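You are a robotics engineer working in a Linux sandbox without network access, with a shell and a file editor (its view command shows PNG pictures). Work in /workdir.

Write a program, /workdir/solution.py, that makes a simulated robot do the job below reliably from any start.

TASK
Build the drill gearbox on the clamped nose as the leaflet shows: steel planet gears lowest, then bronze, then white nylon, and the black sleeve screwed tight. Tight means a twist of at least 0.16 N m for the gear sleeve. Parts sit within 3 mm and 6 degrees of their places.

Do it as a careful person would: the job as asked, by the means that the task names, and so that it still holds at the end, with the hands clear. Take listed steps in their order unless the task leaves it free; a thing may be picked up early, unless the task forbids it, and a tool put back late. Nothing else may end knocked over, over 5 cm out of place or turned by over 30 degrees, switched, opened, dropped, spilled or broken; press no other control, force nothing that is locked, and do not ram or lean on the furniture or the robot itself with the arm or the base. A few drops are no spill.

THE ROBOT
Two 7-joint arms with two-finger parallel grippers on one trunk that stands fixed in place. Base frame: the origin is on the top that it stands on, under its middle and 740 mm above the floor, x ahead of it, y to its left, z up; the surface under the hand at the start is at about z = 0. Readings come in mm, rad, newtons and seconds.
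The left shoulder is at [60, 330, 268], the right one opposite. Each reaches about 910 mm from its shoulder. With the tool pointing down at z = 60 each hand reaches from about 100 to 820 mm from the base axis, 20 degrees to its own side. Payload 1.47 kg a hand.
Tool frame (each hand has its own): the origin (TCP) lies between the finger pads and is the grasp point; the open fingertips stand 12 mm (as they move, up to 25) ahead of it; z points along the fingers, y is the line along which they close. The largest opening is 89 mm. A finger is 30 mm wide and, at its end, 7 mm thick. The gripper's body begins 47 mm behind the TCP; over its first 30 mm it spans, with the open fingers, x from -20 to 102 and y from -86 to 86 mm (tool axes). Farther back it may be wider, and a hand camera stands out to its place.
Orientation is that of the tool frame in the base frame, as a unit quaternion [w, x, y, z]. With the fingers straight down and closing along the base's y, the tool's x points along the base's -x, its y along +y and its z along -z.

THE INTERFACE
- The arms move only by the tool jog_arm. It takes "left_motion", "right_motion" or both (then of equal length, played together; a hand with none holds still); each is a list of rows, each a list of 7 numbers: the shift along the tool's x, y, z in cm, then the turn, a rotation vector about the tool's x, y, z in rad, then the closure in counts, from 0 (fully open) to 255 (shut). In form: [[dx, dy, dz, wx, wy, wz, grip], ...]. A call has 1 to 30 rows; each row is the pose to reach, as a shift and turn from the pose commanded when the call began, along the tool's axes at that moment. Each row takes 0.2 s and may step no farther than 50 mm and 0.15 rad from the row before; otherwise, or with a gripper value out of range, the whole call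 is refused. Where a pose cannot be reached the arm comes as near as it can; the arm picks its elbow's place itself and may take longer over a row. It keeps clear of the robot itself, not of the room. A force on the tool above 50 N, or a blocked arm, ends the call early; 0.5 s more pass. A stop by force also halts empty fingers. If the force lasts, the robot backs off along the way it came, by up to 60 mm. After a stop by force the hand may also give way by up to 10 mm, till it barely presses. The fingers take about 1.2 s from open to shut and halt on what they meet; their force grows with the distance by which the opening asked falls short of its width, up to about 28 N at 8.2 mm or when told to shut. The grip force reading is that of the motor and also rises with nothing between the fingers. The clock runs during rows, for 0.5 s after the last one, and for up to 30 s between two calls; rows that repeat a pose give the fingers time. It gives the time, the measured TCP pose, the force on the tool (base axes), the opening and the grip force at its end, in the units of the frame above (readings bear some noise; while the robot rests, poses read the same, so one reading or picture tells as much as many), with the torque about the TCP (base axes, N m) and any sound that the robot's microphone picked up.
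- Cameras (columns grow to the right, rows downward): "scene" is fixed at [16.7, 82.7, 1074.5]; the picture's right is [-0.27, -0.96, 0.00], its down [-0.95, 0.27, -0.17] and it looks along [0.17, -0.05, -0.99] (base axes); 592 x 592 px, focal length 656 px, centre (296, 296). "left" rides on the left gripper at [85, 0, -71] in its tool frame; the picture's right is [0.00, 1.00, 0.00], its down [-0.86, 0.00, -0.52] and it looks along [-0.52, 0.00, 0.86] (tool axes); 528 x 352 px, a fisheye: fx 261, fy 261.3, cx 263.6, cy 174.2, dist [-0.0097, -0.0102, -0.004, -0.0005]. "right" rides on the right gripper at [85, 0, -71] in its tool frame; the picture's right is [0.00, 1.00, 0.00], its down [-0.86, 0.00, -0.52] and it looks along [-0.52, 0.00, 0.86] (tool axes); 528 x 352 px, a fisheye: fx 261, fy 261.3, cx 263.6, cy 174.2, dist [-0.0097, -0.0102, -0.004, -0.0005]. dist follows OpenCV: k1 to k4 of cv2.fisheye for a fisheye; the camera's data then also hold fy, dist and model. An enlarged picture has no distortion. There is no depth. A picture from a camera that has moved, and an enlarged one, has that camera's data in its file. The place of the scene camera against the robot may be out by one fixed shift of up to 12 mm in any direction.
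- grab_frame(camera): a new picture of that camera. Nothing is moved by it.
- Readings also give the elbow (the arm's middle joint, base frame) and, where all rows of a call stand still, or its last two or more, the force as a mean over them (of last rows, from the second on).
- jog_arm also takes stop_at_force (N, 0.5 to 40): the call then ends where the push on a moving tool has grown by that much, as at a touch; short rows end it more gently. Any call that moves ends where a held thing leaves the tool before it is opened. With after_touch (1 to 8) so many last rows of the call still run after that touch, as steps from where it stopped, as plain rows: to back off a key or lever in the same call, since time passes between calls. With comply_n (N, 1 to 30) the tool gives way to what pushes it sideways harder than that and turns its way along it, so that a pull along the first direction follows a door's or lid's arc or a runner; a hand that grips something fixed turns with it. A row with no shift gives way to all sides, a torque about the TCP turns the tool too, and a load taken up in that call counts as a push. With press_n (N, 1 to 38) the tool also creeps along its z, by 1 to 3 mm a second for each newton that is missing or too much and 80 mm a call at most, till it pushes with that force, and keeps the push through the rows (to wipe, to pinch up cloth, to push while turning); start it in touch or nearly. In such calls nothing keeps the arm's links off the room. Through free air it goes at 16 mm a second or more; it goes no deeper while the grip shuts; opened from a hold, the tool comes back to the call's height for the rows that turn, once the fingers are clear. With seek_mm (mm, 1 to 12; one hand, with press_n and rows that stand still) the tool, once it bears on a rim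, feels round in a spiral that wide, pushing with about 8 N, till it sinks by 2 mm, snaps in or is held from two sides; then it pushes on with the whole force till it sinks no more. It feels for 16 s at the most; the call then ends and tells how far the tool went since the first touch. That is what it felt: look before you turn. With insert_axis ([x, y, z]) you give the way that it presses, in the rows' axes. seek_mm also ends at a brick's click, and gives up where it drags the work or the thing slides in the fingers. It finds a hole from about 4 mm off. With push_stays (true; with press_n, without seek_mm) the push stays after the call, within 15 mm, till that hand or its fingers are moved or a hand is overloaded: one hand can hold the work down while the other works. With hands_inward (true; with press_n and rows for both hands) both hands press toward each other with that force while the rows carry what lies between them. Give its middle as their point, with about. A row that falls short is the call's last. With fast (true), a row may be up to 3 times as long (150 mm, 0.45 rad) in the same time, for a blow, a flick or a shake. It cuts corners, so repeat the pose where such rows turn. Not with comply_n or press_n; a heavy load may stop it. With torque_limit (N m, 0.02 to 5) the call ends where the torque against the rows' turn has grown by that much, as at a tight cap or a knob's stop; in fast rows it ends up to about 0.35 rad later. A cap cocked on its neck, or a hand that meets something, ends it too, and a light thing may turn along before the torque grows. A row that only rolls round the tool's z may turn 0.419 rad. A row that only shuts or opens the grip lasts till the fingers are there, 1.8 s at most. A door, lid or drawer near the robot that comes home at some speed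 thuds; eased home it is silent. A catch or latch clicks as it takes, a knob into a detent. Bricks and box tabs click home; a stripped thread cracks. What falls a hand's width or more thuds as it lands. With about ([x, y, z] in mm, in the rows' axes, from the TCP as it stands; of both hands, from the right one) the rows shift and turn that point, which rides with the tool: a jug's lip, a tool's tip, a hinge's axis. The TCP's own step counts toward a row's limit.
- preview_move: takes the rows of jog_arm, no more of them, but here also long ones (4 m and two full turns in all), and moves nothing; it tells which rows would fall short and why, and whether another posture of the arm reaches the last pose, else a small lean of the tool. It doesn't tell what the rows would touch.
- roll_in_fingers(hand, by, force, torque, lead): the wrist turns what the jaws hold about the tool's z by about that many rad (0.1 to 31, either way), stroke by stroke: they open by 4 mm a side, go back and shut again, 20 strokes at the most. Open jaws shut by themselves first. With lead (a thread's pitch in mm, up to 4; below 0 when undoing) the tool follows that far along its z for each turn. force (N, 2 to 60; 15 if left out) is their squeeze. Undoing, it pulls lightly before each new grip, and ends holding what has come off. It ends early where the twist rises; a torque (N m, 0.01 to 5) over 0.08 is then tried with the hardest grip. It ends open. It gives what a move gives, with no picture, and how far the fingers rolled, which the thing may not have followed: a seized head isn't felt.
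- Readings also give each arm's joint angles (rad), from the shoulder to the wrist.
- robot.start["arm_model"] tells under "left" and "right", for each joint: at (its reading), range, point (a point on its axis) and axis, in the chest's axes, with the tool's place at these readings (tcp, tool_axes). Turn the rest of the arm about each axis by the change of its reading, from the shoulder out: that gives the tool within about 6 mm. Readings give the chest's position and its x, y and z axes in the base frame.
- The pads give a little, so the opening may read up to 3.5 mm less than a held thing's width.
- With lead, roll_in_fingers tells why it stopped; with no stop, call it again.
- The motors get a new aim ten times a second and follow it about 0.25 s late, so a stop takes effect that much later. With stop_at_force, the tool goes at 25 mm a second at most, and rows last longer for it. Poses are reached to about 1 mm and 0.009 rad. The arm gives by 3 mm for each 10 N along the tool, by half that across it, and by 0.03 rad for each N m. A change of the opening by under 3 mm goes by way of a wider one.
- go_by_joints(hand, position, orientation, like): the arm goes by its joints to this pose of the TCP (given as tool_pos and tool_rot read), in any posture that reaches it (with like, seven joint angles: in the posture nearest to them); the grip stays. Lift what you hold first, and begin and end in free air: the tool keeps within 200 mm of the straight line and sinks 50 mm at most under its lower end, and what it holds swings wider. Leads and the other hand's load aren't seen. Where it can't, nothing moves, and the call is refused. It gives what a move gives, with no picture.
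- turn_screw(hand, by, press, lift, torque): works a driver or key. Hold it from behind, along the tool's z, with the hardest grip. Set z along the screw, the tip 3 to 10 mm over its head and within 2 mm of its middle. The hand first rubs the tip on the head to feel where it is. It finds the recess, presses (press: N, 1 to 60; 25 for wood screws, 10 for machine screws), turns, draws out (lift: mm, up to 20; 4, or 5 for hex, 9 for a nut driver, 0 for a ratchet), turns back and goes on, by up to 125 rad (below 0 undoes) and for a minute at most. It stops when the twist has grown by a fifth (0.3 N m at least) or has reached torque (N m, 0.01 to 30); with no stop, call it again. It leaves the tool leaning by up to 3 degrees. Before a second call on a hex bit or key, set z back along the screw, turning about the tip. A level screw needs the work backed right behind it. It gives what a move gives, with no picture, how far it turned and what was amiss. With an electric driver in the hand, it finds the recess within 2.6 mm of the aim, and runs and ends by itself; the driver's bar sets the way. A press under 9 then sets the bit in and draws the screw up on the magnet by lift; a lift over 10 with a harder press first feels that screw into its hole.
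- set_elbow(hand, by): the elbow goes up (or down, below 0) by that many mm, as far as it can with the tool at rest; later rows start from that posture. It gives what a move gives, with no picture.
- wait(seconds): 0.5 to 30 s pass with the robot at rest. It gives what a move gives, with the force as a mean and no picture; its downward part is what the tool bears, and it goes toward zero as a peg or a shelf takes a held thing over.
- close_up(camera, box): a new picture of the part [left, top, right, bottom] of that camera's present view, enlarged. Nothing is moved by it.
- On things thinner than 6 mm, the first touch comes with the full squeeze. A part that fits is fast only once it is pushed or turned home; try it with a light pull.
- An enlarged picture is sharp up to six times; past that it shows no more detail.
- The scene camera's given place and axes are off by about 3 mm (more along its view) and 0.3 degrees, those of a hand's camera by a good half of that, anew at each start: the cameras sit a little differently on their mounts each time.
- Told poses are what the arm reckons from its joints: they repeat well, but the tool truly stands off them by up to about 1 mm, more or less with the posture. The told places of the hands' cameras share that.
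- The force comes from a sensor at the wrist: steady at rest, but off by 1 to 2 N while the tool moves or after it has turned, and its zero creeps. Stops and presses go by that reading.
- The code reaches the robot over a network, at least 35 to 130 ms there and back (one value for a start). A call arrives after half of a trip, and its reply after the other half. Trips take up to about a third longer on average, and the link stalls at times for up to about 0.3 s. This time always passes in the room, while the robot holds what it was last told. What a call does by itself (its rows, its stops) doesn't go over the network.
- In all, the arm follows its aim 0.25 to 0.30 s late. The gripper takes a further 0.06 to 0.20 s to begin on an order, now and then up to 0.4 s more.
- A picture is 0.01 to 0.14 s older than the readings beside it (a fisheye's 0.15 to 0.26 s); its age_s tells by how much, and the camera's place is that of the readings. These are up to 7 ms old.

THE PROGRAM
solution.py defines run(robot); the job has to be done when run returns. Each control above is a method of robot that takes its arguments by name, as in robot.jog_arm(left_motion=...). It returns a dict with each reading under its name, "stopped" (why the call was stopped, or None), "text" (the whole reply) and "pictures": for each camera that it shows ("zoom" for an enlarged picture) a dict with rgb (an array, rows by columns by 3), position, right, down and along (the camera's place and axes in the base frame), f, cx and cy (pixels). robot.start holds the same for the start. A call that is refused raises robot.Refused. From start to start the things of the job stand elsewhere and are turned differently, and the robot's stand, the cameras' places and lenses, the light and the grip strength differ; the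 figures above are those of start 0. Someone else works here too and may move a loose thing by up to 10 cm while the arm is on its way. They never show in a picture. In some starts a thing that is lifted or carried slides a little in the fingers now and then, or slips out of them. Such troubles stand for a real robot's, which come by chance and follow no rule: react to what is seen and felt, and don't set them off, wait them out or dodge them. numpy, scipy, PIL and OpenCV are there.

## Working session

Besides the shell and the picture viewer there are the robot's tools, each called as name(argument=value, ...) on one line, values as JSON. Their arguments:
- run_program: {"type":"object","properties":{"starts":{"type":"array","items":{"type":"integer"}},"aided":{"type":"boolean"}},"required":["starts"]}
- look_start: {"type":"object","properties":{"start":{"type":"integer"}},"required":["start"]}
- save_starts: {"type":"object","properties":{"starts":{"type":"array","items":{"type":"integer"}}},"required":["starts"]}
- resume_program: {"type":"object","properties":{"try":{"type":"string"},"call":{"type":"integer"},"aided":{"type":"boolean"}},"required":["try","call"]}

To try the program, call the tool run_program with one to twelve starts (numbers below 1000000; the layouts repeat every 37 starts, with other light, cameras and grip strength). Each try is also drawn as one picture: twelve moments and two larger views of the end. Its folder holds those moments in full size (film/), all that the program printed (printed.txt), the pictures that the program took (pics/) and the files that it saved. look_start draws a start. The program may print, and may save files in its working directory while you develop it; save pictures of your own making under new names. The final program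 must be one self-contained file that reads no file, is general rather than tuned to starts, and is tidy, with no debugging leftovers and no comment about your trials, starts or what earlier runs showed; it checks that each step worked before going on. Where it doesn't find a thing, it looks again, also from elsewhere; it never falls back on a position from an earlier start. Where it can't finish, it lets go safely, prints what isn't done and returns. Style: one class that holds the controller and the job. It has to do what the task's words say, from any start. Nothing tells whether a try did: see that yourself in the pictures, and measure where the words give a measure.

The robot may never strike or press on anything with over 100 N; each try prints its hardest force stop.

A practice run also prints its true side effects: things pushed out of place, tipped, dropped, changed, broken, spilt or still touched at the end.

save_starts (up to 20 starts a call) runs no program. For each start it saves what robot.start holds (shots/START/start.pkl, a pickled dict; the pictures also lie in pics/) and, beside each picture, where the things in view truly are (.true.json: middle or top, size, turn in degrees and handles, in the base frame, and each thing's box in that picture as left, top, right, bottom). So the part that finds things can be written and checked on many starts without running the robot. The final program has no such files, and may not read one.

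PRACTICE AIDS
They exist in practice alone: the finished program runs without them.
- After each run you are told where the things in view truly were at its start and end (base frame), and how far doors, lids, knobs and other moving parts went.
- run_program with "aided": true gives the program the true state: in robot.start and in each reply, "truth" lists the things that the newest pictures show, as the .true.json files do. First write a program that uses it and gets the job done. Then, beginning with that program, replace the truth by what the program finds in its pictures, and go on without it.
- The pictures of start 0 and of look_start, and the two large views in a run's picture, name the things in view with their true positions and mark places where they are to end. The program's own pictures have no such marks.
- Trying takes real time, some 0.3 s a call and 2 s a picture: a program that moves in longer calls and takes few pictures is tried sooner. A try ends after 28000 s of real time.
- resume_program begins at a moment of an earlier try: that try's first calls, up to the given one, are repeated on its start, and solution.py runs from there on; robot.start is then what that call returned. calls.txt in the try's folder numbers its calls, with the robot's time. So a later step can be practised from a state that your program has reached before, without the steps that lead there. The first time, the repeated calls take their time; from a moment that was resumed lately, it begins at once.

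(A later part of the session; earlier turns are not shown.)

run_program(starts=[107,108,109,110,112,113,114,116])

```text
start 107: the program ran to its end; ended at 990 s after 539 calls; force stops 0; side effects: none; picture: runs/070_start107/film.png
truly, at the start (base frame, mm): output spindle middle [272.0, -200.0, 27.0], turned 149.0 degrees; steel planet gear middle [337.0, 24.0, 5.0], turned 143.0 degrees; steel planet gear middle [330.0, 414.0, 5.0], turned -21.0 degrees; steel planet gear middle [188.0, 217.0, 5.0], turned -171.0 degrees; planet carrier middle [398.0, -178.0, 11.0], turned -116.0 degrees; bronze planet gear middle [290.0, 304.0, 5.0], turned -119.0 degrees; bronze planet gear middle [98.0, 216.0, 5.0], turned -179.0 degrees; bronze planet gear middle [46.0, 123.0, 5.0], turned 55.0 degrees; planet carrier middle [201.0, 24.0, 11.0], turned 114.0 degrees; nylon planet gear middle [284.0, 44.0, 5.0], turned -128.0 degrees; nylon planet gear middle [128.0, 208.0, 5.0], turned 104.0 degrees; nylon planet gear middle [302.0, 344.0, 5.0], turned 7.0 degrees; ring gear middle [416.0, 153.0, 22.0], turned 137.0 degrees; thrust washer middle [270.0, -55.0, 27.0], turned 90.0 degrees; drill motor middle [157.0, 170.0, 38.0], turned 2.0 degrees; gear sleeve middle [296.0, 182.0, 29.0], turned 166.0 degrees
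truly, at the end (base frame, mm): steel planet gear middle [230.0, 89.0, 71.0], turned 10.0 degrees; steel planet gear middle [208.0, 84.0, 71.0], turned -58.0 degrees; steel planet gear middle [224.0, 68.0, 71.0], turned -149.0 degrees; planet carrier middle [221.0, 80.0, 91.0], turned -15.0 degrees; bronze planet gear middle [209.0, 88.0, 84.0], turned 104.0 degrees; bronze planet gear middle [232.0, 87.0, 84.0], turned 166.0 degrees; nylon planet gear middle [233.0, 77.0, 97.0], turned -67.0 degrees; nylon planet gear middle [217.0, 93.0, 97.0], turned -15.0 degrees; nylon planet gear middle [211.0, 71.0, 97.0], turned -54.0 degrees; ring gear middle [220.0, 80.0, 84.0], turned 148.0 degrees; thrust washer middle [221.0, 81.0, 104.0], turned 105.0 degrees; drill motor middle [220.0, 79.0, 132.0], turned -11.0 degrees; gear sleeve middle [220.0, 80.0, 83.0], turned 166.0 degrees; thumb nut middle [200.0, -496.0, 139.0], turned -90.0 degrees; new armature middle [210.0, -615.0, 70.0], turned 90.0 degrees; end bracket middle [200.0, -460.0, 129.0], turned -90.0 degrees
Trying again: there is no free way for the hand.
Trying again: the gear can't be made out in the fingers.
Trying again: the ring isn't where it was.
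Trying again: there is no free way for the hand.
The gearbox is built and its sleeve is tight.

start 108: the program ran to its end; ended at 828 s after 473 calls; force stops 0; side effects: none; picture: runs/070_start108/film.png
truly, at the start (base frame, mm): output spindle middle [113.0, 22.0, 27.0], turned -161.0 degrees; steel planet gear middle [113.0, 97.0, 5.0], turned -165.0 degrees; steel planet gear middle [133.0, 226.0, 5.0], turned -97.0 degrees; steel planet gear middle [289.0, -101.0, 5.0], turned -129.0 degrees; planet carrier middle [412.0, -199.0, 11.0], turned -111.0 degrees; bronze planet gear middle [340.0, 21.0, 5.0], turned 9.0 degrees; bronze planet gear middle [380.0, 57.0, 5.0], turned -161.0 degrees; bronze planet gear middle [461.0, 161.0, 5.0], turned -55.0 degrees; planet carrier middle [193.0, -257.0, 23.0], turned -89.0 degrees; nylon planet gear middle [122.0, -55.0, 5.0], turned 31.0 degrees; nylon planet gear middle [304.0, 264.0, 5.0], turned 8.0 degrees; nylon planet gear middle [154.0, 109.0, 5.0], turned 28.0 degrees; ring gear middle [332.0, 108.0, 22.0], turned -84.0 degrees; thrust washer middle [249.0, -180.0, 27.0], turned 92.0 degrees; drill motor middle [86.0, -162.0, 38.0], turned -156.0 degrees; gear sleeve middle [307.0, 193.0, 29.0], turned -121.0 degrees
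truly, at the end (base frame, mm): output spindle middle [220.0, -20.0, 49.0], turned 179.0 degrees; steel planet gear middle [227.0, -8.0, 71.0], turned 97.0 degrees; steel planet gear middle [207.0, -19.0, 71.0], turned -45.0 degrees; steel planet gear middle [227.0, -31.0, 71.0], turned 13.0 degrees; planet carrier middle [221.0, -19.0, 91.0], turned -59.0 degrees; bronze planet gear middle [207.0, -19.0, 84.0], turned -38.0 degrees; bronze planet gear middle [227.0, -30.0, 84.0], turned -14.0 degrees; bronze planet gear middle [227.0, -8.0, 84.0], turned -118.0 degrees; planet carrier middle [220.0, -19.0, 78.0], turned -60.0 degrees; nylon planet gear middle [207.0, -19.0, 97.0], turned -68.0 degrees; nylon planet gear middle [228.0, -31.0, 97.0], turned 49.0 degrees; nylon planet gear middle [227.0, -8.0, 97.0], turned 71.0 degrees; ring gear middle [220.0, -20.0, 84.0], turned -113.0 degrees; thrust washer middle [221.0, -19.0, 104.0], turned 104.0 degrees; drill motor middle [220.0, -20.0, 132.0], turned -127.0 degrees; gear sleeve middle [220.0, -20.0, 83.0], turned -150.0 degrees
Trying again: the ring isn't where it was.
The gearbox is built and its sleeve is tight.

start 109: the program ran to its end; ended at 1960 s after 639 calls; force stops 0; side effects: none; picture: runs/070_start109/film.png
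truly, at the start (base frame, mm): output spindle middle [305.0, -81.0, 27.0], turned -169.0 degrees; steel planet gear middle [57.0, 207.0, 5.0], turned 133.0 degrees; steel planet gear middle [442.0, 62.0, 5.0], turned -174.0 degrees; steel planet gear middle [357.0, 174.0, 5.0], turned 3.0 degrees; planet carrier middle [166.0, -28.0, 11.0], turned -114.0 degrees; bronze planet gear middle [350.0, 124.0, 5.0], turned 73.0 degrees; bronze planet gear middle [304.0, 260.0, 5.0], turned -104.0 degrees; bronze planet gear middle [453.0, -234.0, 5.0], turned -123.0 degrees; planet carrier middle [107.0, -145.0, 11.0], turned 49.0 degrees; nylon planet gear middle [288.0, -4.0, 5.0], turned 40.0 degrees; nylon planet gear middle [70.0, 60.0, 5.0], turned -21.0 degrees; nylon planet gear middle [433.0, -107.0, 5.0], turned 115.0 degrees; ring gear middle [248.0, 327.0, 22.0], turned 125.0 degrees; thrust washer middle [270.0, -155.0, 27.0], turned 90.0 degrees; drill motor middle [395.0, -284.0, 38.0], turned -66.0 degrees; gear sleeve middle [198.0, 125.0, 29.0], turned 174.0 degrees
truly, at the end (base frame, mm): output spindle middle [220.0, -20.0, 49.0], turned -163.0 degrees; steel planet gear middle [230.0, -29.0, 71.0], turned -8.0 degrees; steel planet gear middle [223.0, -7.0, 71.0], turned 152.0 degrees; steel planet gear middle [207.0, -23.0, 71.0], turned 93.0 degrees; planet carrier middle [221.0, -19.0, 78.0], turned -117.0 degrees; bronze planet gear middle [215.0, -31.0, 84.0], turned -9.0 degrees; bronze planet gear middle [213.0, -8.0, 84.0], turned 118.0 degrees; bronze planet gear middle [233.0, -19.0, 84.0], turned -85.0 degrees; planet carrier middle [220.0, -20.0, 91.0], turned 47.0 degrees; nylon planet gear middle [224.0, -33.0, 97.0], turned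 162.0 degrees; nylon planet gear middle [207.0, -17.0, 97.0], turned -75.0 degrees; nylon planet gear middle [229.0, -10.0, 97.0], turned 21.0 degrees; ring gear middle [220.0, -20.0, 84.0], turned 90.0 degrees; thrust washer middle [219.0, -20.0, 104.0], turned 86.0 degrees; drill motor middle [219.0, -20.0, 132.0], turned 111.0 degrees; gear sleeve middle [220.0, -20.0, 83.0], turned 161.0 degrees
Trying again: there is no free way for the hand.
Trying again: there is no free way for the hand.
Trying again: there is no free way for the hand.
Trying again: there is no free way for the hand.
Trying again: the carrier isn't where it was.
Not done (too many tries failed): tightening the sleeve.

start 110: the program ran to its end; ended at 1039 s after 586 calls; force stops 0; side effects: none; picture: runs/070_start110/film.png
truly, at the start (base frame, mm): output spindle middle [139.0, -223.0, 13.0], turned -102.0 degrees; steel planet gear middle [176.0, 127.0, 5.0], turned -67.0 degrees; steel planet gear middle [73.0, -195.0, 5.0], turned -54.0 degrees; steel planet gear middle [274.0, -90.0, 5.0], turned 40.0 degrees; planet carrier middle [366.0, -56.0, 11.0], turned -100.0 degrees; bronze planet gear middle [160.0, -53.0, 5.0], turned -162.0 degrees; bronze planet gear middle [112.0, 206.0, 5.0], turned -113.0 degrees; bronze planet gear middle [414.0, 159.0, 5.0], turned -31.0 degrees; planet carrier middle [181.0, 67.0, 11.0], turned -25.0 degrees; nylon planet gear middle [407.0, 40.0, 5.0], turned 134.0 degrees; nylon planet gear middle [216.0, 243.0, 5.0], turned 96.0 degrees; nylon planet gear middle [251.0, 308.0, 5.0], turned 5.0 degrees; ring gear middle [316.0, 36.0, 22.0], turned 130.0 degrees; thrust washer middle [291.0, -169.0, 27.0],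 turned 78.0 degrees; drill motor middle [452.0, -273.0, 21.0], turned 102.0 degrees; gear sleeve middle [318.0, 219.0, 29.0], turned 15.0 degrees
truly, at the end (base frame, mm): output spindle middle [220.0, -20.0, 49.0], turned 112.0 degrees; steel planet gear middle [212.0, -30.0, 71.0], turned -110.0 degrees; steel planet gear middle [234.0, -22.0, 71.0], turned 125.0 degrees; planet carrier middle [221.0, -20.0, 91.0], turned -90.0 degrees; bronze planet gear middle [208.0, -20.0, 84.0], turned -133.0 degrees; bronze planet gear middle [228.0, -32.0, 84.0], turned -55.0 degrees; bronze planet gear middle [228.0, -9.0, 84.0], turned -58.0 degrees; planet carrier middle [221.0, -20.0, 78.0], turned -60.0 degrees; nylon planet gear middle [232.0, -13.0, 97.0], turned 14.0 degrees; nylon planet gear middle [209.0, -13.0, 97.0], turned -36.0 degrees; nylon planet gear middle [221.0, -33.0, 97.0], turned -38.0 degrees; ring gear middle [220.0, -21.0, 84.0], turned 113.0 degrees; thrust washer middle [221.0, -21.0, 104.0], turned 81.0 degrees; drill motor middle [221.0, -20.0, 132.0], turned -127.0 degrees; gear sleeve middle [220.0, -20.0, 83.0], turned -28.0 degrees; thumb nut middle [200.0, -596.0, 139.0], turned -90.0 degrees
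Trying again: the gear slipped out.
The gearbox is built and its sleeve is tight.

start 112: the program did not end by itself; ended at 185 s after 98 calls; force stops 0; side effects: none; picture: runs/070_start112/film.png
truly, at the start (base frame, mm): output spindle middle [248.0, -16.0, 27.0], turned -172.0 degrees; steel planet gear middle [415.0, 183.0, 5.0], turned 53.0 degrees; steel planet gear middle [153.0, -154.0, 5.0], turned 34.0 degrees; steel planet gear middle [72.0, -148.0, 5.0], turned -100.0 degrees; planet carrier middle [218.0, -167.0, 19.0], turned -82.0 degrees; bronze planet gear middle [324.0, -77.0, 5.0], turned -9.0 degrees; bronze planet gear middle [160.0, 16.0, 5.0], turned 70.0 degrees; bronze planet gear middle [324.0, -146.0, 5.0], turned -76.0 degrees; planet carrier middle [179.0, -284.0, 11.0], turned 93.0 degrees; nylon planet gear middle [266.0, -146.0, 5.0], turned -52.0 degrees; nylon planet gear middle [106.0, -86.0, 5.0], turned 72.0 degrees; nylon planet gear middle [350.0, 5.0, 5.0], turned -55.0 degrees; ring gear middle [235.0, 175.0, 22.0], turned -141.0 degrees; thrust washer middle [306.0, -293.0, 27.0], turned 81.0 degrees; drill motor middle [384.0, -59.0, 38.0], turned 32.0 degrees; gear sleeve middle [285.0, 86.0, 29.0], turned 143.0 degrees
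truly, at the end (base frame, mm): output spindle middle [248.0, -16.0, 27.0], turned -172.0 degrees; steel planet gear middle [415.0, 183.0, 5.0], turned 53.0 degrees; steel planet gear middle [153.0, -154.0, 5.0], turned 34.0 degrees; steel planet gear middle [72.0, -148.0, 5.0], turned -100.0 degrees; planet carrier middle [218.0, -167.0, 19.0], turned -82.0 degrees; bronze planet gear middle [324.0, -77.0, 5.0], turned -9.0 degrees; bronze planet gear middle [160.0, 16.0, 5.0], turned 70.0 degrees; bronze planet gear middle [324.0, -146.0, 5.0], turned -76.0 degrees; planet carrier middle [179.0, -284.0, 11.0], turned 93.0 degrees; nylon planet gear middle [266.0, -146.0, 5.0], turned -52.0 degrees; nylon planet gear middle [106.0, -86.0, 5.0], turned 72.0 degrees; nylon planet gear middle [350.0, 5.0, 5.0], turned -55.0 degrees; ring gear middle [235.0, 175.0, 22.0], turned -141.0 degrees; thrust washer middle [306.0, -293.0, 27.0], turned 81.0 degrees; drill motor middle [384.0, -59.0, 38.0], turned 32.0 degrees; gear sleeve middle [285.0, 86.0, 29.0], turned 143.0 degrees

start 113: the program ran to its end; ended at 1535 s after 811 calls; force stops 0; side effects: none; picture: runs/070_start113/film.png
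truly, at the start (base frame, mm): output spindle middle [371.0, 11.0, 27.0], turned -79.0 degrees; steel planet gear middle [19.0, -222.0, 5.0], turned 167.0 degrees; steel planet gear middle [117.0, 20.0, 5.0], turned -42.0 degrees; steel planet gear middle [220.0, 2.0, 5.0], turned -111.0 degrees; planet carrier middle [298.0, -68.0, 11.0], turned -137.0 degrees; bronze planet gear middle [399.0, 151.0, 5.0], turned 177.0 degrees; bronze planet gear middle [134.0, -70.0, 5.0], turned -85.0 degrees; bronze planet gear middle [366.0, -64.0, 5.0], turned -112.0 degrees; planet carrier middle [382.0, -383.0, 11.0], turned 157.0 degrees; nylon planet gear middle [281.0, -120.0, 5.0], turned 1.0 degrees; nylon planet gear middle [133.0, -103.0, 5.0], turned -92.0 degrees; nylon planet gear middle [347.0, -120.0, 5.0], turned 156.0 degrees; ring gear middle [123.0, -179.0, 22.0], turned -166.0 degrees; thrust washer middle [264.0, -275.0, 27.0], turned 84.0 degrees; drill motor middle [139.0, -440.0, 21.0], turned -18.0 degrees; gear sleeve middle [283.0, 33.0, 29.0], turned 32.0 degrees
truly, at the end (base frame, mm): output spindle middle [220.0, -120.0, 49.0], turned -103.0 degrees; steel planet gear middle [211.0, -111.0, 71.0], turned -70.0 degrees; steel planet gear middle [217.0, -133.0, 71.0], turned -2.0 degrees; planet carrier middle [220.0, -120.0, 78.0], turned -175.0 degrees; bronze planet gear middle [207.0, -121.0, 84.0], turned 109.0 degrees; bronze planet gear middle [227.0, -131.0, 84.0], turned -64.0 degrees; bronze planet gear middle [226.0, -108.0, 84.0], turned 114.0 degrees; planet carrier middle [220.0, -120.0, 91.0], turned 180.0 degrees; nylon planet gear middle [227.0, -131.0, 97.0], turned 28.0 degrees; nylon planet gear middle [207.0, -120.0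, 97.0], turned 72.0 degrees; nylon planet gear middle [227.0, -109.0, 97.0], turned 59.0 degrees; ring gear middle [220.0, -121.0, 84.0], turned -136.0 degrees; thrust washer middle [219.0, -121.0, 104.0], turned 84.0 degrees; drill motor middle [139.0, -440.0, 21.0], turned -18.0 degrees; gear sleeve middle [283.0, 33.0, 29.0], turned 32.0 degrees; thumb nut middle [200.0, -624.0, 139.0], turned -90.0 degrees
gain: the motor can't be reached.
Trying again: the motor can't be reached.
Trying again: the motor can't be reached.
Trying again: the motor can't be reached.
Trying again: the motor can't be reached.
Trying again: the motor can't be reached.
Trying again: the motor can't be reached.
Trying again: the motor can't be reached.
Trying again: the motor can't be reached.
Trying again: the motor can't be reached.
Trying again: the motor can't be reached.
Trying again: the motor can't be reached.
Trying again: the motor can't be reached.
Trying again: the motor can't be reached.
Trying again: the motor can't be reached.
Trying again: the motor can't be reached.
Trying again: the motor can't be reached.
Trying again: the motor can't be reached.
Trying again: the motor can't be reached.
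Trying again: the motor can't be reached.
Trying again: the motor can't be reached.
Trying again: the motor can't be reached.
Trying again: the motor can't be reached.
Trying again: the motor can't be reached.
Trying again: the motor can't be reached.
Trying again: the motor can't be reached.
Trying again: the motor can't be reached.
Trying again: the motor can't be reached.
Trying again: the motor can't be reached.
Trying again: the motor can't be reached.
Trying again: the motor can't be reached.
Trying again: the motor can't be reached.
Trying again: the motor can't be reached.
Trying again: the motor can't be reached.
Trying again: the motor can't be reached.
Trying again: the motor can't be reached.
Trying again: the motor can't be reached.
Trying again: the motor can't be reached.
Trying again: the motor can't be reached.
Trying again: the motor can't be reached.
Trying again: the motor can't be reached.
Trying again: the motor can't be reached.
Trying again: the motor can't be reached.
Trying again: the motor can't be reached.
Trying again: the motor can't be reached.
Trying again: the motor can't be reached.
Trying again: the motor can't be reached.
Trying again: the motor can't be reached.
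Trying again: the motor can't be reached.
Trying again: the motor can't be reached.
Trying again: the motor can't be reached.
Trying again: the motor can't be reached.
Trying again: the motor can't be reached.
Trying again: the motor can't be reached.
Trying again: the motor can't be reached.
Trying again: the motor can't be reached.
Trying again: the motor can't be reached.
Trying again: the motor can't be reached.
Not done (too many tries failed): motor, sleeve, tightening the sleeve.

start 114: the program ran to its end; ended at 946 s after 530 calls; force stops 0; side effects: none; picture: runs/070_start114/film.png
truly, at the start (base frame, mm): output spindle middle [406.0, 104.0, 36.0], turned -33.0 degrees; steel planet gear middle [277.0, 119.0, 5.0], turned -65.0 degrees; steel planet gear middle [406.0, 107.0, 5.0], turned -46.0 degrees; steel planet gear middle [14.0, 160.0, 5.0], turned 46.0 degrees; planet carrier middle [127.0, -22.0, 11.0], turned -64.0 degrees; bronze planet gear middle [356.0, 73.0, 5.0], turned 155.0 degrees; bronze planet gear middle [137.0, 239.0, 5.0], turned 174.0 degrees; bronze planet gear middle [195.0, 362.0, 5.0], turned 28.0 degrees; planet carrier middle [102.0, 113.0, 11.0], turned -65.0 degrees; nylon planet gear middle [128.0, 172.0, 5.0], turned -35.0 degrees; nylon planet gear middle [179.0, 183.0, 5.0], turned -41.0 degrees; nylon planet gear middle [341.0, 278.0, 5.0], turned 98.0 degrees; ring gear middle [312.0, 198.0, 22.0], turned 143.0 degrees; thrust washer middle [263.0, -89.0, 27.0], turned 90.0 degrees; drill motor middle [288.0, 17.0, 38.0], turned -80.0 degrees; gear sleeve middle [281.0, 441.0, 29.0], turned 101.0 degrees
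truly, at the end (base frame, mm): output spindle middle [220.0, 80.0, 49.0], turned -52.0 degrees; steel planet gear middle [229.0, 70.0, 71.0], turned 63.0 degrees; steel planet gear middle [225.0, 92.0, 71.0], turned -143.0 degrees; steel planet gear middle [207.0, 78.0, 71.0], turned 61.0 degrees; planet carrier middle [221.0, 80.0, 91.0], turned -44.0 degrees; bronze planet gear middle [225.0, 93.0, 84.0], turned 94.0 degrees; bronze planet gear middle [208.0, 77.0, 84.0], turned -137.0 degrees; bronze planet gear middle [230.0, 71.0, 84.0], turned 14.0 degrees; planet carrier middle [221.0, 80.0, 78.0], turned -46.0 degrees; nylon planet gear middle [231.0, 71.0, 97.0], turned -21.0 degrees; nylon planet gear middle [208.0, 76.0, 97.0], turned -93.0 degrees; nylon planet gear middle [225.0, 93.0, 97.0], turned -2.0 degrees; ring gear middle [221.0, 80.0, 84.0], turned 114.0 degrees; thrust washer middle [221.0, 80.0, 104.0], turned 104.0 degrees; drill motor middle [220.0, 81.0, 132.0], turned -83.0 degrees; gear sleeve middle [220.0, 80.0, 83.0], turned 37.0 degrees
The gearbox is built and its sleeve is tight.

start 116: the program ran to its end; ended at 970 s after 506 calls; force stops 0; side effects: none; picture: runs/070_start116/film.png
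truly, at the start (base frame, mm): output spindle middle [160.0, 36.0, 27.0], turned -37.0 degrees; steel planet gear middle [177.0, 105.0, 5.0], turned -65.0 degrees; steel planet gear middle [212.0, 77.0, 5.0], turned 51.0 degrees; steel planet gear middle [109.0, 37.0, 5.0], turned -170.0 degrees; planet carrier middle [387.0, -280.0, 23.0], turned -158.0 degrees; bronze planet gear middle [124.0, -84.0, 5.0], turned -77.0 degrees; bronze planet gear middle [265.0, 104.0, 5.0], turned -45.0 degrees; bronze planet gear middle [291.0, -20.0, 5.0], turned 141.0 degrees; planet carrier middle [111.0, -65.0, 11.0], turned -149.0 degrees; nylon planet gear middle [304.0, 277.0, 5.0], turned -38.0 degrees; nylon planet gear middle [320.0, -89.0, 5.0], turned -177.0 degrees; nylon planet gear middle [289.0, 166.0, 5.0], turned 161.0 degrees; ring gear middle [191.0, 196.0, 22.0], turned 147.0 degrees; thrust washer middle [295.0, -193.0, 27.0], turned 80.0 degrees; drill motor middle [344.0, -22.0, 38.0], turned 0.0 degrees; gear sleeve middle [28.0, 112.0, 29.0], turned -7.0 degrees
truly, at the end (base frame, mm): output spindle middle [220.0, -20.0, 49.0], turned 166.0 degrees; steel planet gear middle [223.0, -33.0, 71.0], turned 5.0 degrees; steel planet gear middle [229.0, -11.0, 71.0], turned -25.0 degrees; steel planet gear middle [207.0, -17.0, 71.0], turned -180.0 degrees; planet carrier middle [220.0, -21.0, 78.0], turned -164.0 degrees; bronze planet gear middle [229.0, -30.0, 84.0], turned -41.0 degrees; bronze planet gear middle [207.0, -24.0, 84.0], turned 27.0 degrees; bronze planet gear middle [223.0, -8.0, 84.0], turned 124.0 degrees; planet carrier middle [220.0, -20.0, 91.0], turned -147.0 degrees; nylon planet gear middle [232.0, -26.0, 97.0], turned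 28.0 degrees; nylon planet gear middle [209.0, -27.0, 97.0], turned -72.0 degrees; nylon planet gear middle [219.0, -7.0, 97.0], turned 97.0 degrees; ring gear middle [220.0, -20.0, 84.0], turned 131.0 degrees; thrust washer middle [219.0, -20.0, 104.0], turned 111.0 degrees; drill motor middle [220.0, -21.0, 132.0], turned 18.0 degrees; gear sleeve middle [220.0, -20.0, 83.0], turned -34.0 degrees
Trying again: the spindle isn't where it was.
Trying again: the spindle slipped out.
The gearbox is built and its sleeve is tight.
```

```bash
cd /workdir; cat runs/070_start112/printed.txt | tail; tail -8 runs/070_start112/log.txt | cut -c1-250; tail -3 runs/070_start112/calls.txt | cut -c1-200; ls runs/070_start112; free -m; dmesg 2>/dev/null | tail -5; echo; awk '/VERIFY sleeve/{f=1} f{print}' runs/070_start109/log.txt | head -40 | cut -c1-420
```

```text
FOUND gear [72.9 -148.1 0.1|tilt 0.5 yaw 7] 0.91 0.85 77
FOUND gear [324.8 -76.5 0.0|tilt 0.3 yaw 18] 0.91 0.85 83
FOUND gear [351.3 5.4 0.0|tilt 0.3 yaw 12] 0.89 0.85 83
FOUND gear [267.0 -144.5 0.0|tilt 0.4 yaw 15] 0.88 0.85 74
FOUND gear [324.5 -146.6 0.0|tilt 0.2 yaw 11] 0.88 0.85 86
FOUND gear [107.3 -85.6 0.0|tilt 0.4 yaw -1] 0.87 0.85 77
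FOUND spindle [248.3 -16.2 0.0|tilt 0.3 yaw 68] 0.84 0.77 89
CONFIRM carrier [186.0 -283.2 2.7|tilt 27.9 yaw -144] 0.76 68
96 161.6 s jog_arm
97 161.6 s close_up
98 185.0 s preview_move
calls.txt
film
film.png
log.txt
pics
printed.txt
solution.py
v009.pkl
v012.pkl
v016.pkl
v019.pkl
v024.pkl
v027.pkl
v031.pkl
v034.pkl
v038.pkl
v041.pkl
v044.pkl
v050.pkl
v053.pkl
v056.pkl
v059.pkl
v062.pkl
v065.pkl
v068.pkl
v071.pkl
v074.pkl
v077.pkl
v080.pkl
v083.pkl
v086.pkl
v089.pkl
v094.pkl
v097.pkl
               total        used        free      shared  buff/cache   available
Mem:            3984         359        3518          13         346        3625
Swap:              0           0           0

VERIFY sleeve [219.9 -19.6 59.1|tilt 0.3 yaw -2] seat [219.4 -19.8 59.0|tilt 0.0 yaw 0] off 0.42 0.84
took 39 total 1045 clock 932 {'preview_move': 103, 'jog_arm': 523, 'close_up': 102}
STEP () 
  #544 prev r n12 0.2s [219.8 -20.6 160.5|tilt 0.9 yaw 27] F [-0.1, 0.1, -0.2] Tz 0.0 w 63.2 0.2 q3 0.21 q6 0.88 ['ok']
  #545 jog_ r n15 2.3s [219.7 -19.7 161.7|tilt 0.3 yaw 105] F [-0.2, 0.0, -0.1] Tz 0.0 w 67.2 0.1 q3 0.03 q6 0.89 
  #547 jog_ r n9 1.5s [219.9 -19.6 131.7|tilt 0.3 yaw 105] F [0.3, 0.3, 0.2] Tz 0.0 w 67.2 0.1 q3 0.03 q6 0.79 
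  #548 roll r n0 66.2s [219.7 -20.5 128.5|tilt 0.8 yaw -29] F [0.3, 0.0, 0.1] Tz -0.01 w 71.2 0.0 q3 0.68 q6 0.81 ['fingers rolled: 18.553', 'strokes: 8', 'stopped: the twist at the wrist rose to the torque asked for']
['fingers rolled: 18.553', 'strokes: 8', 'stopped: the twist at the wrist rose to the torque asked for']
  #549 jog_ r n1 1.1s [219.7 -20.5 128.5|tilt 0.8 yaw -29] F [0.3, 0.0, 0.3] Tz 0.0 w 71.2 0.0 q3 0.68 q6 0.81 
  #550 jog_ r n7 1.6s [219.1 -21.1 173.4|tilt 0.7 yaw -29] F [0.0, 0.0, -0.1] Tz 0.0 w 71.2 0.1 q3 0.62 q6 0.97 
TIGHT True [219.9 -19.7 56.2|tilt 0.2 yaw -3] 0.83
  #552 prev r n21 0.3s [219.1 -21.1 173.4|tilt 0.7 yaw -29] F [0.0, 0.0, -0.1] Tz 0.0 w 71.2 0.1 q3 0.62 q6 0.97 ['ok']
  #553 jog_ r n24 3.7s [220.1 -19.3 161.4|tilt 0.1 yaw 105] F [-0.2, 0.3, 0.1] Tz 0.0 w 67.2 0.1 q3 0.26 q6 0.90 
  #555 jog_ r n9 1.6s [219.9 -17.8 131.6|tilt 0.1 yaw 105] F [0.3, 0.2, -0.1] Tz 0.0 w 67.2 0.0 q3 0.27 q6 0.79 
  #556 roll r n0 113.9s [220.8 -20.9 136.6|tilt 0.8 yaw -136] F [-0.3, -0.3, 0.5] Tz 0.0 w 54.8 0.1 q3 1.01 q6 0.93 ['fingers rolled: 19.897', 'strokes: 7']
['fingers rolled: 19.897', 'strokes: 7']
  #557 roll r n0 78.3s [220.0 -21.3 137.4|tilt 0.9 yaw -137] F [0.0, -0.4, 0.2] Tz 0.0 w 54.8 0.0 q3 0.98 q6 0.92 ['fingers rolled: 15.708', 'strokes: 6']
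['fingers rolled: 15.708', 'strokes: 6']
  #558 jog_ r n1 1.2s [220.0 -21.3 137.4|tilt 0.9 yaw -137] F [0.1, -0.5, 0.0] Tz -0.01 w 70.8 0.0 q3 0.98 q6 0.92 
  #559 jog_ r n7 1.2s [219.5 -21.7 182.5|tilt 0.8 yaw -137] F [0.1, -0.5, -0.2] Tz 0.0 w 70.8 0.2 q3 0.97 q6 1.14 
TIGHT False [219.8 -19.2 55.7|tilt 0.5 yaw -2] 0.85
  #561 prev r n23 0.7s [219.5 -21.7 182.5|tilt 0.8 yaw -137] F [0.1, -0.5, -0.2] Tz 0.0 w 70.8 0.2 q3 0.97 q6 1.14 ['ok']
  #562 jog_ r n26 4.1s [284.1 -646.6 328.8|tilt 0.1 yaw -55] F [0.0, -0.8, 0.4] Tz 0.0 w 70.8 0.1 q3 -0.46 q6 1.40 
  #563 jog_ r n3 0.7s [285.9 -647.2 328.0|tilt 0.1 yaw -55] F [-0.1, -0.8, -0.1] Tz 0.0 w 70.8 0.1 q3 -0.46 q6 1.39 
  #564 prev l n29 0.5s [286.5 646.7 328.0|tilt 0.3 yaw 54] F [-0.2, -0.8, 1.1] Tz -0.05 w 20.4 0.1 q3 -0.39 q6 1.39 ['ok']
  #565 jog_ l n30 4.4s [219.2 -19.2 161.1|tilt 0.2 yaw -105] F [-0.3, -0.5, 0.9] Tz -0.03 w 66.4 0.1 q3 0.52 q6 0.89 
  #566 jog_ l n2 0.5s [219.3 -19.2 161.3|tilt 0.2 yaw -105] F [-0.2, -0.5, 0.8] Tz -0.02 w 66.4 0.0 q3 0.52 q6 0.89 
  #568 jog_ l n8 1.3s [219.4 -20.5 131.5|tilt 0.2 yaw -105] F [-0.1, 0.0, 0.2] Tz 0.0 w 66.4 0.0 q3 0.53 q6 0.79 
  #569 roll l n0 17.9s [219.5 -21.1 136.8|tilt 0.3 yaw -108] F [-0.8, 1.2, 0.5] Tz 0.0 w 36.9 26.1 q3 0.52 q6 0.81 ['fingers rolled: 0.0', 'strokes: 1', 'stopped: the grip shut on nothing']
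['fingers rolled: 0.0', 'strokes: 1', 'stopped: the grip shut on nothing']
  #570 roll l n0 84.8s [219.9 -18.8 137.5|tilt 0.4 yaw 142] F [0.4, 1.2, -1.1] Tz 0.08 w 55.2 0.0 q3 0.31 q6 0.82 ['fingers rolled: 17.628', 'strokes: 7']
['fingers rolled: 17.628', 'strokes: 7']
  #571 jog_ l n1 1.3s [219.9 -18.8 137.4|tilt 0.4 yaw 142] F [0.4, 0.8, -0.8] Tz 0.08 w 71.2 0.1 q3 0.31 q6 0.82 
  #572 jog_ l n6 1.3s [219.9 -18.8 182.2|tilt 0.4 yaw 142] F [0.3, 1.1, -1.1] Tz 0.07 w 71.2 0.0 q3 0.30 q6 0.96 
TIGHT False [219.9 -19.5 54.6|tilt 0.6 yaw -4] 0.87
  #574 prev l n18 0.2s [219.9 -18.8 182.2|tilt 0.4 yaw 142] F [0.3, 1.1, -1.1] Tz 0.07 w 71.2 0.0 q3 0.30 q6 0.96 ['ok']
  #575 jog_ l n21 3.3s [220.0 -19.6 161.9|tilt 0.2 yaw -105] F [0.0, 0.0, 0.2] Tz 0.0 w 67.2 0.1 q3 0.52 q6 0.90 
  #577 jog_ l n9 1.3s [219.6 -20.9 131.3|tilt 0.2 yaw -105] F [0.1, 0.0, 0.2] Tz 0.0 w 67.2 0.0 q3 0.54 q6 0.79 
  #578 roll l n0 52.9s [219.5 -22.1 136.5|tilt 0.0 yaw -106] F [-0.1, -0.7, 0.1] Tz -0.02 w 36.9 27.9 q3 0.53 q6 0.81 ['fingers rolled: 0.0', 'strokes: 1', 'stopped: the grip shut on nothing']
['fingers rolled: 0.0', 'strokes: 1', 'stopped: the grip shut on nothing']
```

```bash
cd /workdir && awk '/STEP \(.motor/{f=1} f{print}' runs/070_start113/log.txt | head -50 | cut -c1-200; grep -E "FOUND" runs/070_start113/log.txt | head -20; grep DUMP runs/070_start113/log.txt | tail -2
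```

```text
STEP ('motor', None) 
plan motor [145.0 -403.3 25.6|tilt 95.4 yaw 73] 0.1s None
plan motor [145.0 -403.3 25.6|tilt 95.4 yaw 73] 0.1s None
plan motor [145.0 -403.3 25.6|tilt 95.4 yaw 73] 0.1s None
  #388 prev l n28 0.7s [218.2 -120.4 156.3|tilt 2.2 yaw -46] F [0.2, -0.1, 0.2] Tz 0.0 w 50.0 0.1 q3 0.56 q6 0.86 ['ok']
  #389 jog_ l n30 3.4s [285.1 647.4 326.9|tilt 0.1 yaw 55] F [0.3, 0.0, -0.1] Tz 0.0 w 50.0 0.2 q3 -0.56 q6 1.40 
  #390 jog_ l n1 0.4s [285.2 647.3 327.0|tilt 0.1 yaw 55] F [0.5, 0.2, 0.1] Tz 0.0 w 50.0 0.1 q3 -0.56 q6 1.40 
  #391 jog_ l n3 0.6s [286.6 647.0 328.1|tilt 0.1 yaw 55] F [0.1, 0.1, -0.1] Tz -0.01 w 50.0 0.0 q3 -0.56 q6 1.40 
  #392 prev r n9 0.3s [287.5 -647.2 327.9|tilt 0.3 yaw -55] F [1.0, 0.2, -0.1] Tz 0.0 w 20.4 0.1 q3 -0.02 q6 1.38 ['ok']
  #393 jog_ r n12 1.5s [147.0 -455.2 200.9|tilt 10.3 yaw -60] F [0.8, 0.4, -0.4] Tz 0.02 w 88.8 0.0 q3 -0.02 q6 1.53 
FOUND motor [144.8 -404.1 25.6|tilt 95.7 yaw 73] 0.89 0.77 394
MISSING [] total 782 mount [-0.68 -0.18  0.1 ] [2.17 1.15 0.12] offset [ 0.45 -0.15  0.  ]
  #395 prev r n11 1.4s [147.0 -455.2 200.9|tilt 10.3 yaw -60] F [0.8, 0.4, -0.4] Tz 0.02 w 88.8 0.0 q3 -0.02 q6 1.53 ['ok']
  #396 jog_ r n14 1.8s [48.1 -719.8 328.3|tilt 0.1 yaw -92] F [0.6, -0.1, 0.0] Tz -0.01 w 88.8 0.1 q3 -0.37 q6 1.39 
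  #397 prev l n8 0.1s [286.6 646.9 328.1|tilt 0.1 yaw 55] F [0.1, 0.1, 0.4] Tz -0.01 w 50.0 0.0 q3 -0.56 q6 1.40 ['ok']
  #398 jog_ l n11 1.5s [48.5 719.9 327.6|tilt 0.0 yaw 92] F [0.4, 0.1, 0.0] Tz 0.0 w 50.0 0.0 q3 -0.80 q6 1.45 
SETBACK the motor can't be reached 
plan motor [144.8 -404.1 25.6|tilt 95.7 yaw 73] 0.1s None
plan motor [144.8 -404.1 25.6|tilt 95.7 yaw 73] 0.1s None
plan motor [144.8 -404.1 25.6|tilt 95.7 yaw 73] 0.1s None
  #399 prev r n17 0.6s [48.0 -719.7 328.3|tilt 0.1 yaw -92] F [0.4, 0.2, 0.1] Tz -0.02 w 88.8 0.0 q3 -0.37 q6 1.39 ['ok']
  #400 jog_ r n20 2.5s [155.3 -436.5 201.3|tilt 10.4 yaw 15] F [0.6, 0.0, 0.1] Tz 0.0 w 88.8 0.1 q3 -0.04 q6 1.58 
FOUND motor [145.6 -403.3 25.6|tilt 95.7 yaw 79] 0.87 0.77 401
MISSING [] total 794 mount [-0.68 -0.18  0.1 ] [2.17 1.15 0.12] offset [ 0.45 -0.15  0.  ]
  #402 prev r n9 0.9s [155.3 -436.5 201.3|tilt 10.4 yaw 15] F [0.6, 0.0, 0.1] Tz 0.0 w 88.8 0.1 q3 -0.04 q6 1.58 ['ok']
  #403 jog_ r n12 2.0s [419.1 -481.5 327.7|tilt 0.2 yaw -23] F [0.2, 0.7, -0.1] Tz 0.01 w 88.8 0.0 q3 0.20 q6 1.38 
  #404 prev l n13 0.1s [48.6 719.9 327.6|tilt 0.0 yaw 92] F [-0.2, 0.1, 0.0] Tz 0.0 w 50.0 0.1 q3 -0.80 q6 1.45 ['ok']
  #405 jog_ l n16 2.0s [419.3 481.6 328.1|tilt 0.2 yaw 23] F [0.1, 0.2, -0.1] Tz 0.0 w 50.0 0.1 q3 -0.29 q6 1.38 
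SETBACK the motor can't be reached 
plan motor [145.6 -403.3 25.6|tilt 95.7 yaw 79] 0.1s None
plan motor [145.6 -403.3 25.6|tilt 95.7 yaw 79] 0.1s None
plan motor [145.6 -403.3 25.6|tilt 95.7 yaw 79] 0.1s None
  #406 prev r n24 0.6s [418.9 -481.6 327.7|tilt 0.2 yaw -23] F [0.4, -0.1, -0.1] Tz 0.02 w 88.8 0.1 q3 0.20 q6 1.38 ['ok']
  #407 jog_ r n27 4.2s [149.3 -440.5 201.8|tilt 1.8 yaw -180] F [0.8, 0.1, 0.4] Tz -0.05 w 88.8 0.1 q3 0.01 q6 1.56 
FOUND motor [144.7 -403.6 26.0|tilt 96.2 yaw 91] 0.90 0.77 408
MISSING [] total 808 mount [-0.68 -0.18  0.1 ] [2.17 1.15 0.12] offset [ 0.45 -0.15  0.  ]
  #409 prev r n20 1.0s [149.3 -440.5 201.8|tilt 1.8 yaw -180] F [0.8, 0.1, 0.4] Tz -0.05 w 88.8 0.1 q3 0.01 q6 1.56 ['ok']
  #410 jog_ r n23 2.7s [287.2 -647.7 328.3|tilt 0.2 yaw -54] F [0.4, 0.0, 0.4] Tz -0.01 w 88.8 0.0 q3 -0.64 q6 1.42 
  #411 prev l n6 0.1s [419.2 481.7 328.1|tilt 0.2 yaw 23] F [0.0, -0.1, 0.2] Tz 0.0 w 50.0 0.1 q3 -0.29 q6 1.38 ['ok']
  #412 jog_ l n9 1.3s [286.5 646.7 327.8|tilt 0.1 yaw 54] F [0.0, 0.1, -0.1] Tz 0.0 w 50.0 0.1 q3 -0.55 q6 1.40 
SETBACK the motor can't be reached 
plan motor [144.7 -403.6 26.0|tilt 96.2 yaw 91] 0.1s None
plan motor [144.7 -403.6 26.0|tilt 96.2 yaw 91] 0.1s None
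plan motor [144.7 -403.6 26.0|tilt 96.2 yaw 91] 0.2s None
  #413 prev r n11 0.5s [287.4 -647.5 328.3|tilt 0.2 yaw -54] F [0.3, -0.5, -0.3] Tz 0.0 w 88.8 0.0 q3 -0.64 q6 1.42 ['ok']
  #414 jog_ r n14 2.0s [153.0 -448.6 201.5|tilt 10.2 yaw -30] F [0.4, 0.4, 0.0] Tz 0.01 w 88.8 0.0 q3 -0.42 q6 1.64 
FOUND motor [145.5 -403.8 26.2|tilt 96.4 yaw 73] 0.80 0.77 415
MISSING [] total 820 mount [-0.68 -0.18  0.1 ] [2.17 1.15 0.12] offset [ 0.45 -0.15  0.  ]
  #416 prev r n12 1.2s [153.0 -448.6 201.5|tilt 10.2 yaw -30] F [0.4, 0.4, 0.0] Tz 0.01 w 88.8 0.0 q3 -0.42 q6 1.64 ['ok']
  #417 jog_ r n15 2.4s [48.6 -719.4 328.6|tilt 0.1 yaw -92] F [1.0, 0.1, 0.3] Tz 0.0 w 88.8 0.1 q3 -0.88 q6 1.48 
FOUND block [264.5 -275.0 0.0|tilt 0.0 yaw -6] 0.33
FOUND sleeve [282.4 32.0 0.2|tilt 0.4 yaw -0] 0.92 0.85 86
FOUND washer [263.1 -274.6 26.7|tilt 0.7 yaw 1] 1.00 0.85 71
FOUND spindle [371.4 10.1 0.1|tilt 1.2 yaw 41] 0.87 0.85 86
FOUND gear [134.2 -70.5 0.0|tilt 0.1 yaw 2] 0.94 0.85 92
FOUND gear [219.6 1.4 0.0|tilt 0.1 yaw 16] 0.92 0.85 89
FOUND gear [116.6 20.2 0.0|tilt 0.2 yaw 5] 0.91 0.85 92
FOUND gear [366.1 -64.6 0.0|tilt 0.1 yaw 15] 0.91 0.85 86
FOUND gear [399.2 149.5 0.0|tilt 0.3 yaw 4] 0.91 0.85 97
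FOUND gear [17.5 -222.9 0.0|tilt 0.3 yaw 14] 0.90 0.85 80
FOUND gear [280.6 -120.4 0.0|tilt 0.4 yaw 8] 0.90 0.85 77
FOUND gear [346.9 -120.8 0.0|tilt 0.3 yaw 3] 0.89 0.85 83
FOUND gear [133.0 -103.2 0.0|tilt 0.3 yaw 15] 0.89 0.85 80
FOUND motor [145.0 -403.3 25.6|tilt 95.4 yaw 73] 0.94 0.77 59
FOUND ring [122.0 -179.8 0.1|tilt 0.3 yaw 1] 0.83 0.77 80
FOUND carrier [380.0 -387.9 3.1|tilt 30.9 yaw 157] 0.80 0.77 71
FOUND carrier [297.7 -68.3 0.1|tilt 0.5 yaw 103] 0.80 0.77 83
FOUND motor [144.8 -404.1 25.6|tilt 95.7 yaw 73] 0.89 0.77 394
FOUND motor [145.6 -403.3 25.6|tilt 95.7 yaw 79] 0.87 0.77 401
FOUND motor [144.7 -403.6 26.0|tilt 96.2 yaw 91] 0.90 0.77 408
DUMP s13 365
DUMP s14 387
```

```bash
cd /workdir && for d in runs/0[4-7]*; do [ -f $d/log.txt ] && grep -q TIGHT $d/log.txt && echo $d $(grep -E "^\['fingers rolled" $d/log.txt | head -2 | tr -d "\n" | sed 's/the twist at the wrist rose to the torque asked for/T/g; s/fingers rolled://g') $(grep TIGHT $d/log.txt | head -1); done | cut -c1-200; cat src/3_arm.py
```

```text
runs/043_start18 [' 18.343', 'strokes: 8', 'stopped: T'] TIGHT True [220.5 -21.3 55.9|tilt 0.2 yaw -5] 0.88
runs/043_start21 [' 18.815', 'strokes: 8', 'stopped: T'] TIGHT True [220.4 -20.8 55.4|tilt 0.2 yaw -3] 0.89
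runs/043_start24 [' 17.628', 'strokes: 7'][' 1.082', 'strokes: 3', 'stopped: T'] TIGHT True [220.5 -18.6 54.8|tilt 0.5 yaw 1] 0.93
runs/043_start6 [' 16.65', 'strokes: 8'][' 1.396', 'strokes: 3', 'stopped: T'] TIGHT True [221.0 -20.0 53.6|tilt 0.3 yaw 2] 0.87
runs/044_start14 TIGHT True [220.6 -219.7 56.4|tilt 0.1 yaw 8] 0.84
runs/044_start28 [' 18.309', 'strokes: 8', 'stopped: T'] TIGHT True [220.2 30.5 55.1|tilt 0.2 yaw 0] 0.86
runs/044_start4 [' 18.326', 'strokes: 9', 'stopped: T'] TIGHT True [219.9 30.4 55.6|tilt 0.2 yaw -4] 0.94
runs/053_start87 [' 17.453', 'strokes: 7'][' 1.466', 'strokes: 3', 'stopped: T'] TIGHT True [219.6 -69.4 54.4|tilt 0.6 yaw 1] 0.86
runs/053_start93 [' 18.326', 'strokes: 8', 'stopped: T'] TIGHT True [220.1 79.8 55.7|tilt 0.1 yaw -5] 0.81
runs/053_start96 [' 18.309', 'strokes: 8', 'stopped: T'] TIGHT True [220.3 -20.0 55.6|tilt 0.2 yaw 7] 0.92
runs/053_start99 [' 18.309', 'strokes: 8', 'stopped: T'] TIGHT True [220.3 79.7 56.0|tilt 0.1 yaw -1] 0.82
runs/069_start103 [' 18.588', 'strokes: 8', 'stopped: T'] TIGHT True [220.4 -20.9 55.4|tilt 0.2 yaw -1] 0.90
runs/069_start105 [' 17.628', 'strokes: 7'][' 1.292', 'strokes: 3', 'stopped: T'] TIGHT True [219.7 -19.5 55.1|tilt 0.6 yaw 13] 0.90
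runs/069_start106 [' 18.326', 'strokes: 8', 'stopped: T'] TIGHT True [219.9 80.1 55.8|tilt 0.2 yaw 6] 0.87
runs/070_start107 [' 18.309', 'strokes: 8', 'stopped: T'] TIGHT True [220.2 80.1 55.6|tilt 0.2 yaw -3] 0.87
runs/070_start108 [' 17.628', 'strokes: 7'][' 1.1', 'strokes: 3', 'stopped: T'] TIGHT True [219.4 -19.5 55.1|tilt 0.6 yaw -1] 0.91
runs/070_start109 [' 18.553', 'strokes: 8', 'stopped: T'][' 19.897', 'strokes: 7'] TIGHT True [219.9 -19.7 56.2|tilt 0.2 yaw -3] 0.83
runs/070_start110 [' 17.628', 'strokes: 7'][' 1.222', 'strokes: 3', 'stopped: T'] TIGHT True [219.1 -19.7 54.5|tilt 0.5 yaw 1] 0.89
runs/070_start114 [' 18.343', 'strokes: 8', 'stopped: T'] TIGHT True [220.9 79.5 56.0|tilt 0.2 yaw 1] 0.84
runs/070_start116 [' 18.762', 'strokes: 8', 'stopped: T'] TIGHT True [219.6 -20.0 55.7|tilt 0.3 yaw 3] 0.87
# ---------------------------------------------------------------- arm kinematics

ELBOW_UP = np.array([0, 0, 0, 2.2, 0, 0.8, 0])
ROWS_A_RAD = np.array([12, 12, 5, 11, 7, 9, 8])
JOINTS_FROM = np.array([-2.6, -1.7, -3, 0.6, -2.2, 0.25, -2.8])
JOINTS_TO = np.array([2.6, 1.9, 3, 3.1, 2.2, 2.7, 2.8])
LIMB_RADII = np.clip(44 + 25 * (np.arange(42) - 12), 44, 103)
SWINGS = [0.95, 1.6, 0.4]


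def arm_model(start, hand):
    """An arm's joints in the base frame."""
    told = start["arm_model"][hand]
    chest = frame(start["chest position"], turn_of(np.transpose(start["chest axes"])))
    tool = frame(told["tcp"], turn_of(np.transpose(told["tool_axes"])))
    return SimpleNamespace(at=np.array(told["at"]), limits=np.array(told["range"]), tool=chest @ tool,
                           points=apply(chest, np.array(told["point"])),
                           axes=unit(np.array(told["axis"]) @ chest[:3, :3].T))


def forward(arm, joints):
    """For rows of joint angles: the tool's poses, and the joints' places and axes."""
    pose, places, axes = np.tile(np.eye(4), (len(joints), 1, 1)), [], []
    for point, axis, angle in zip(arm.points, arm.axes, (joints - arm.at).T):
        places.append(pose[:, :3, :3] @ point + pose[:, :3, 3])
        axes.append(pose[:, :3, :3] @ axis)
        pose = pose @ frame(point, np.outer(angle, axis)) @ frame(-point)
    return pose @ arm.tool, np.stack(places, 1), np.stack(axes, 1)


def solve(arm, poses, seed=None):
    """Elbow-up joint angles for tool poses, and whether each lies well inside the joints' limits."""
    poses = np.reshape(poses, (-1, 4, 4))
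    joints = np.zeros((len(poses), 7)) + (ELBOW_UP if seed is None else seed)
    if seed is None:
        wrist = poses[:, :3, 3] - 240 * poses[:, :3, 2] - arm.points[0]
        joints[:, 0] = arm.axes[0, 2] * np.arctan2(wrist[:, 1], wrist[:, 0])
        rest = inverse(forward(arm, joints)[0]) @ poses
        joints[:, 6] = np.arctan2(rest[:, 1, 0] - rest[:, 0, 1], rest[:, 0, 0] + rest[:, 1, 1])
    for _ in range(14):
        tool, places, axes = forward(arm, joints)
        error = np.hstack([(poses - tool)[:, :3, 3] / 300, turn_of(poses @ inverse(tool))])
        if (np.abs(error) < 1e-4).all():
            break
        slopes = np.concatenate([np.cross(axes, tool[:, None, :3, 3] - places) / 300, axes], -1)
        slopes[:, 2] = 0
        step = slopes @ np.linalg.solve(slopes.transpose(0, 2, 1) @ slopes + 1e-3 * np.eye(6), error[..., None])
        joints += step[..., 0] / np.maximum(1, np.abs(step).max(1) / 0.4)
    if seed is None:
        joints[:, 6] = wrap(joints[:, 6])
    inside = (joints > np.maximum(arm.limits[:, 0], JOINTS_FROM)) & (joints < np.minimum(arm.limits[:, 1], JOINTS_TO))
    return joints, (length(error) < 3e-3) & inside.all(1)


def limbs(arm, joints):
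    """For rows of joint angles: the middles of balls that fill the arm from shoulder to wrist."""
    tool, places, axes = forward(arm, joints)
    shoulder = places[:, [1]] + axes[:, [1]] * np.array([[-86], [86]])
    chain = np.concatenate([shoulder, places[:, [1, 2, 3, 4, 6]], (tool[:, :3, 3] - 200 * tool[:, :3, 2])[:, None]], 1)
    share = np.linspace(0, 1, 6)[:, None]
    return (chain[:, :-1, None] + np.diff(chain, axis=1)[:, :, None] * share).reshape(len(joints), -1, 3)


def glide(corners, step):
    """Rows of joint angles along straight lines through corners, about so many rows of a move apart."""
    return np.vstack([np.linspace(a, b, int(length((b - a) * ROWS_A_RAD) / step) + 2) for a, b in zip(corners, corners[1:])])


def stations(arm, ends, postures):
    """Joint angles through which a way between two poses may lead: round about both, and high up."""
    found = []
    for pose, posture in zip(ends, postures):
        ways = unit(np.vstack([Z, -pose[:3, 2], Z - pose[:3, 2], on_circle(1, compass(8)) + 0.25 * Z, on_circle(1, compass(8)) + 1.2 * Z]))
        shifts = np.vstack([ways * 45, ways * 110, ways[:3] * 180, ways[:3] * 260])
        joints, reached = solve(arm, frame(shifts) @ pose, posture)
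        found.append(joints[reached])
    first, last = postures
    for share, (reach, height) in product((0, 0.5, 1), ((260, 60), (400, 60), (330, 180))):
        swing = (first + (last - first) * share)[0] * arm.axes[0, 2]
        aloft = solve(arm, frame(arm.points[0] + on_circle(reach, swing) + Z * height) @ spin(X, np.pi))[0][0]
        found.append([[*aloft[:6], roll] for roll in np.linspace(first[6], last[6], 3)])
    return np.vstack(found)


def shortest_way(nodes, free):
    """The corners of a short way from the first of some rows of joint angles to the second, or None.
    Links are checked as they are needed; those that pass near a blocked one become dearer."""
    nodes = np.vstack([nodes[:2], nodes[2:][free(nodes[2:])]])
    spans = cdist(nodes * ROWS_A_RAD, nodes * ROWS_A_RAD)
    costs, passed = spans + 1, set()
    for end in (0, 1):
        heading = unit((nodes - nodes[end]) * ROWS_A_RAD) / ROWS_A_RAD
        blocked = ~free(nodes[end] + heading * 0.5) | ~free(nodes[end] + heading * np.minimum(spans[:, [end]], 2))
        costs[end, blocked] = costs[blocked, end] = np.inf
    for _ in range(300):
        before = dijkstra(costs, indices=1, return_predecessors=True)[1]
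        if before[0] < 0:
            break
        way = [0]
        while way[-1] != 1:
            way.append(before[way[-1]])
        for link in (link for link in zip(way, way[1:]) if link not in passed):
            lines = (glide(nodes[list(link)], step) for step in (2.5, 0.4))
            blocked = next(filter(len, (line[~free(line)] for line in lines)), None)
            if blocked is not None:
                apart = length((nodes - blocked[len(blocked) // 2]) * ROWS_A_RAD)
                costs += 2 * np.exp(spans - apart - apart[:, None])
                costs[link] = costs[link[::-1]] = np.inf
                break
            passed.add(link)
        else:
            return nodes[way]
    return None


def parking(arm, swing):
    """The tool's pose while an arm waits, swung out to its own side by so much."""
    shoulder = arm.points[0]
    return frame(shoulder + Z * 60) @ spin(Z, np.sign(shoulder[1]) * swing) @ frame(X * 390) @ spin(X, np.pi)


def other_than(hand):
    return HANDS[hand == "left"]
```

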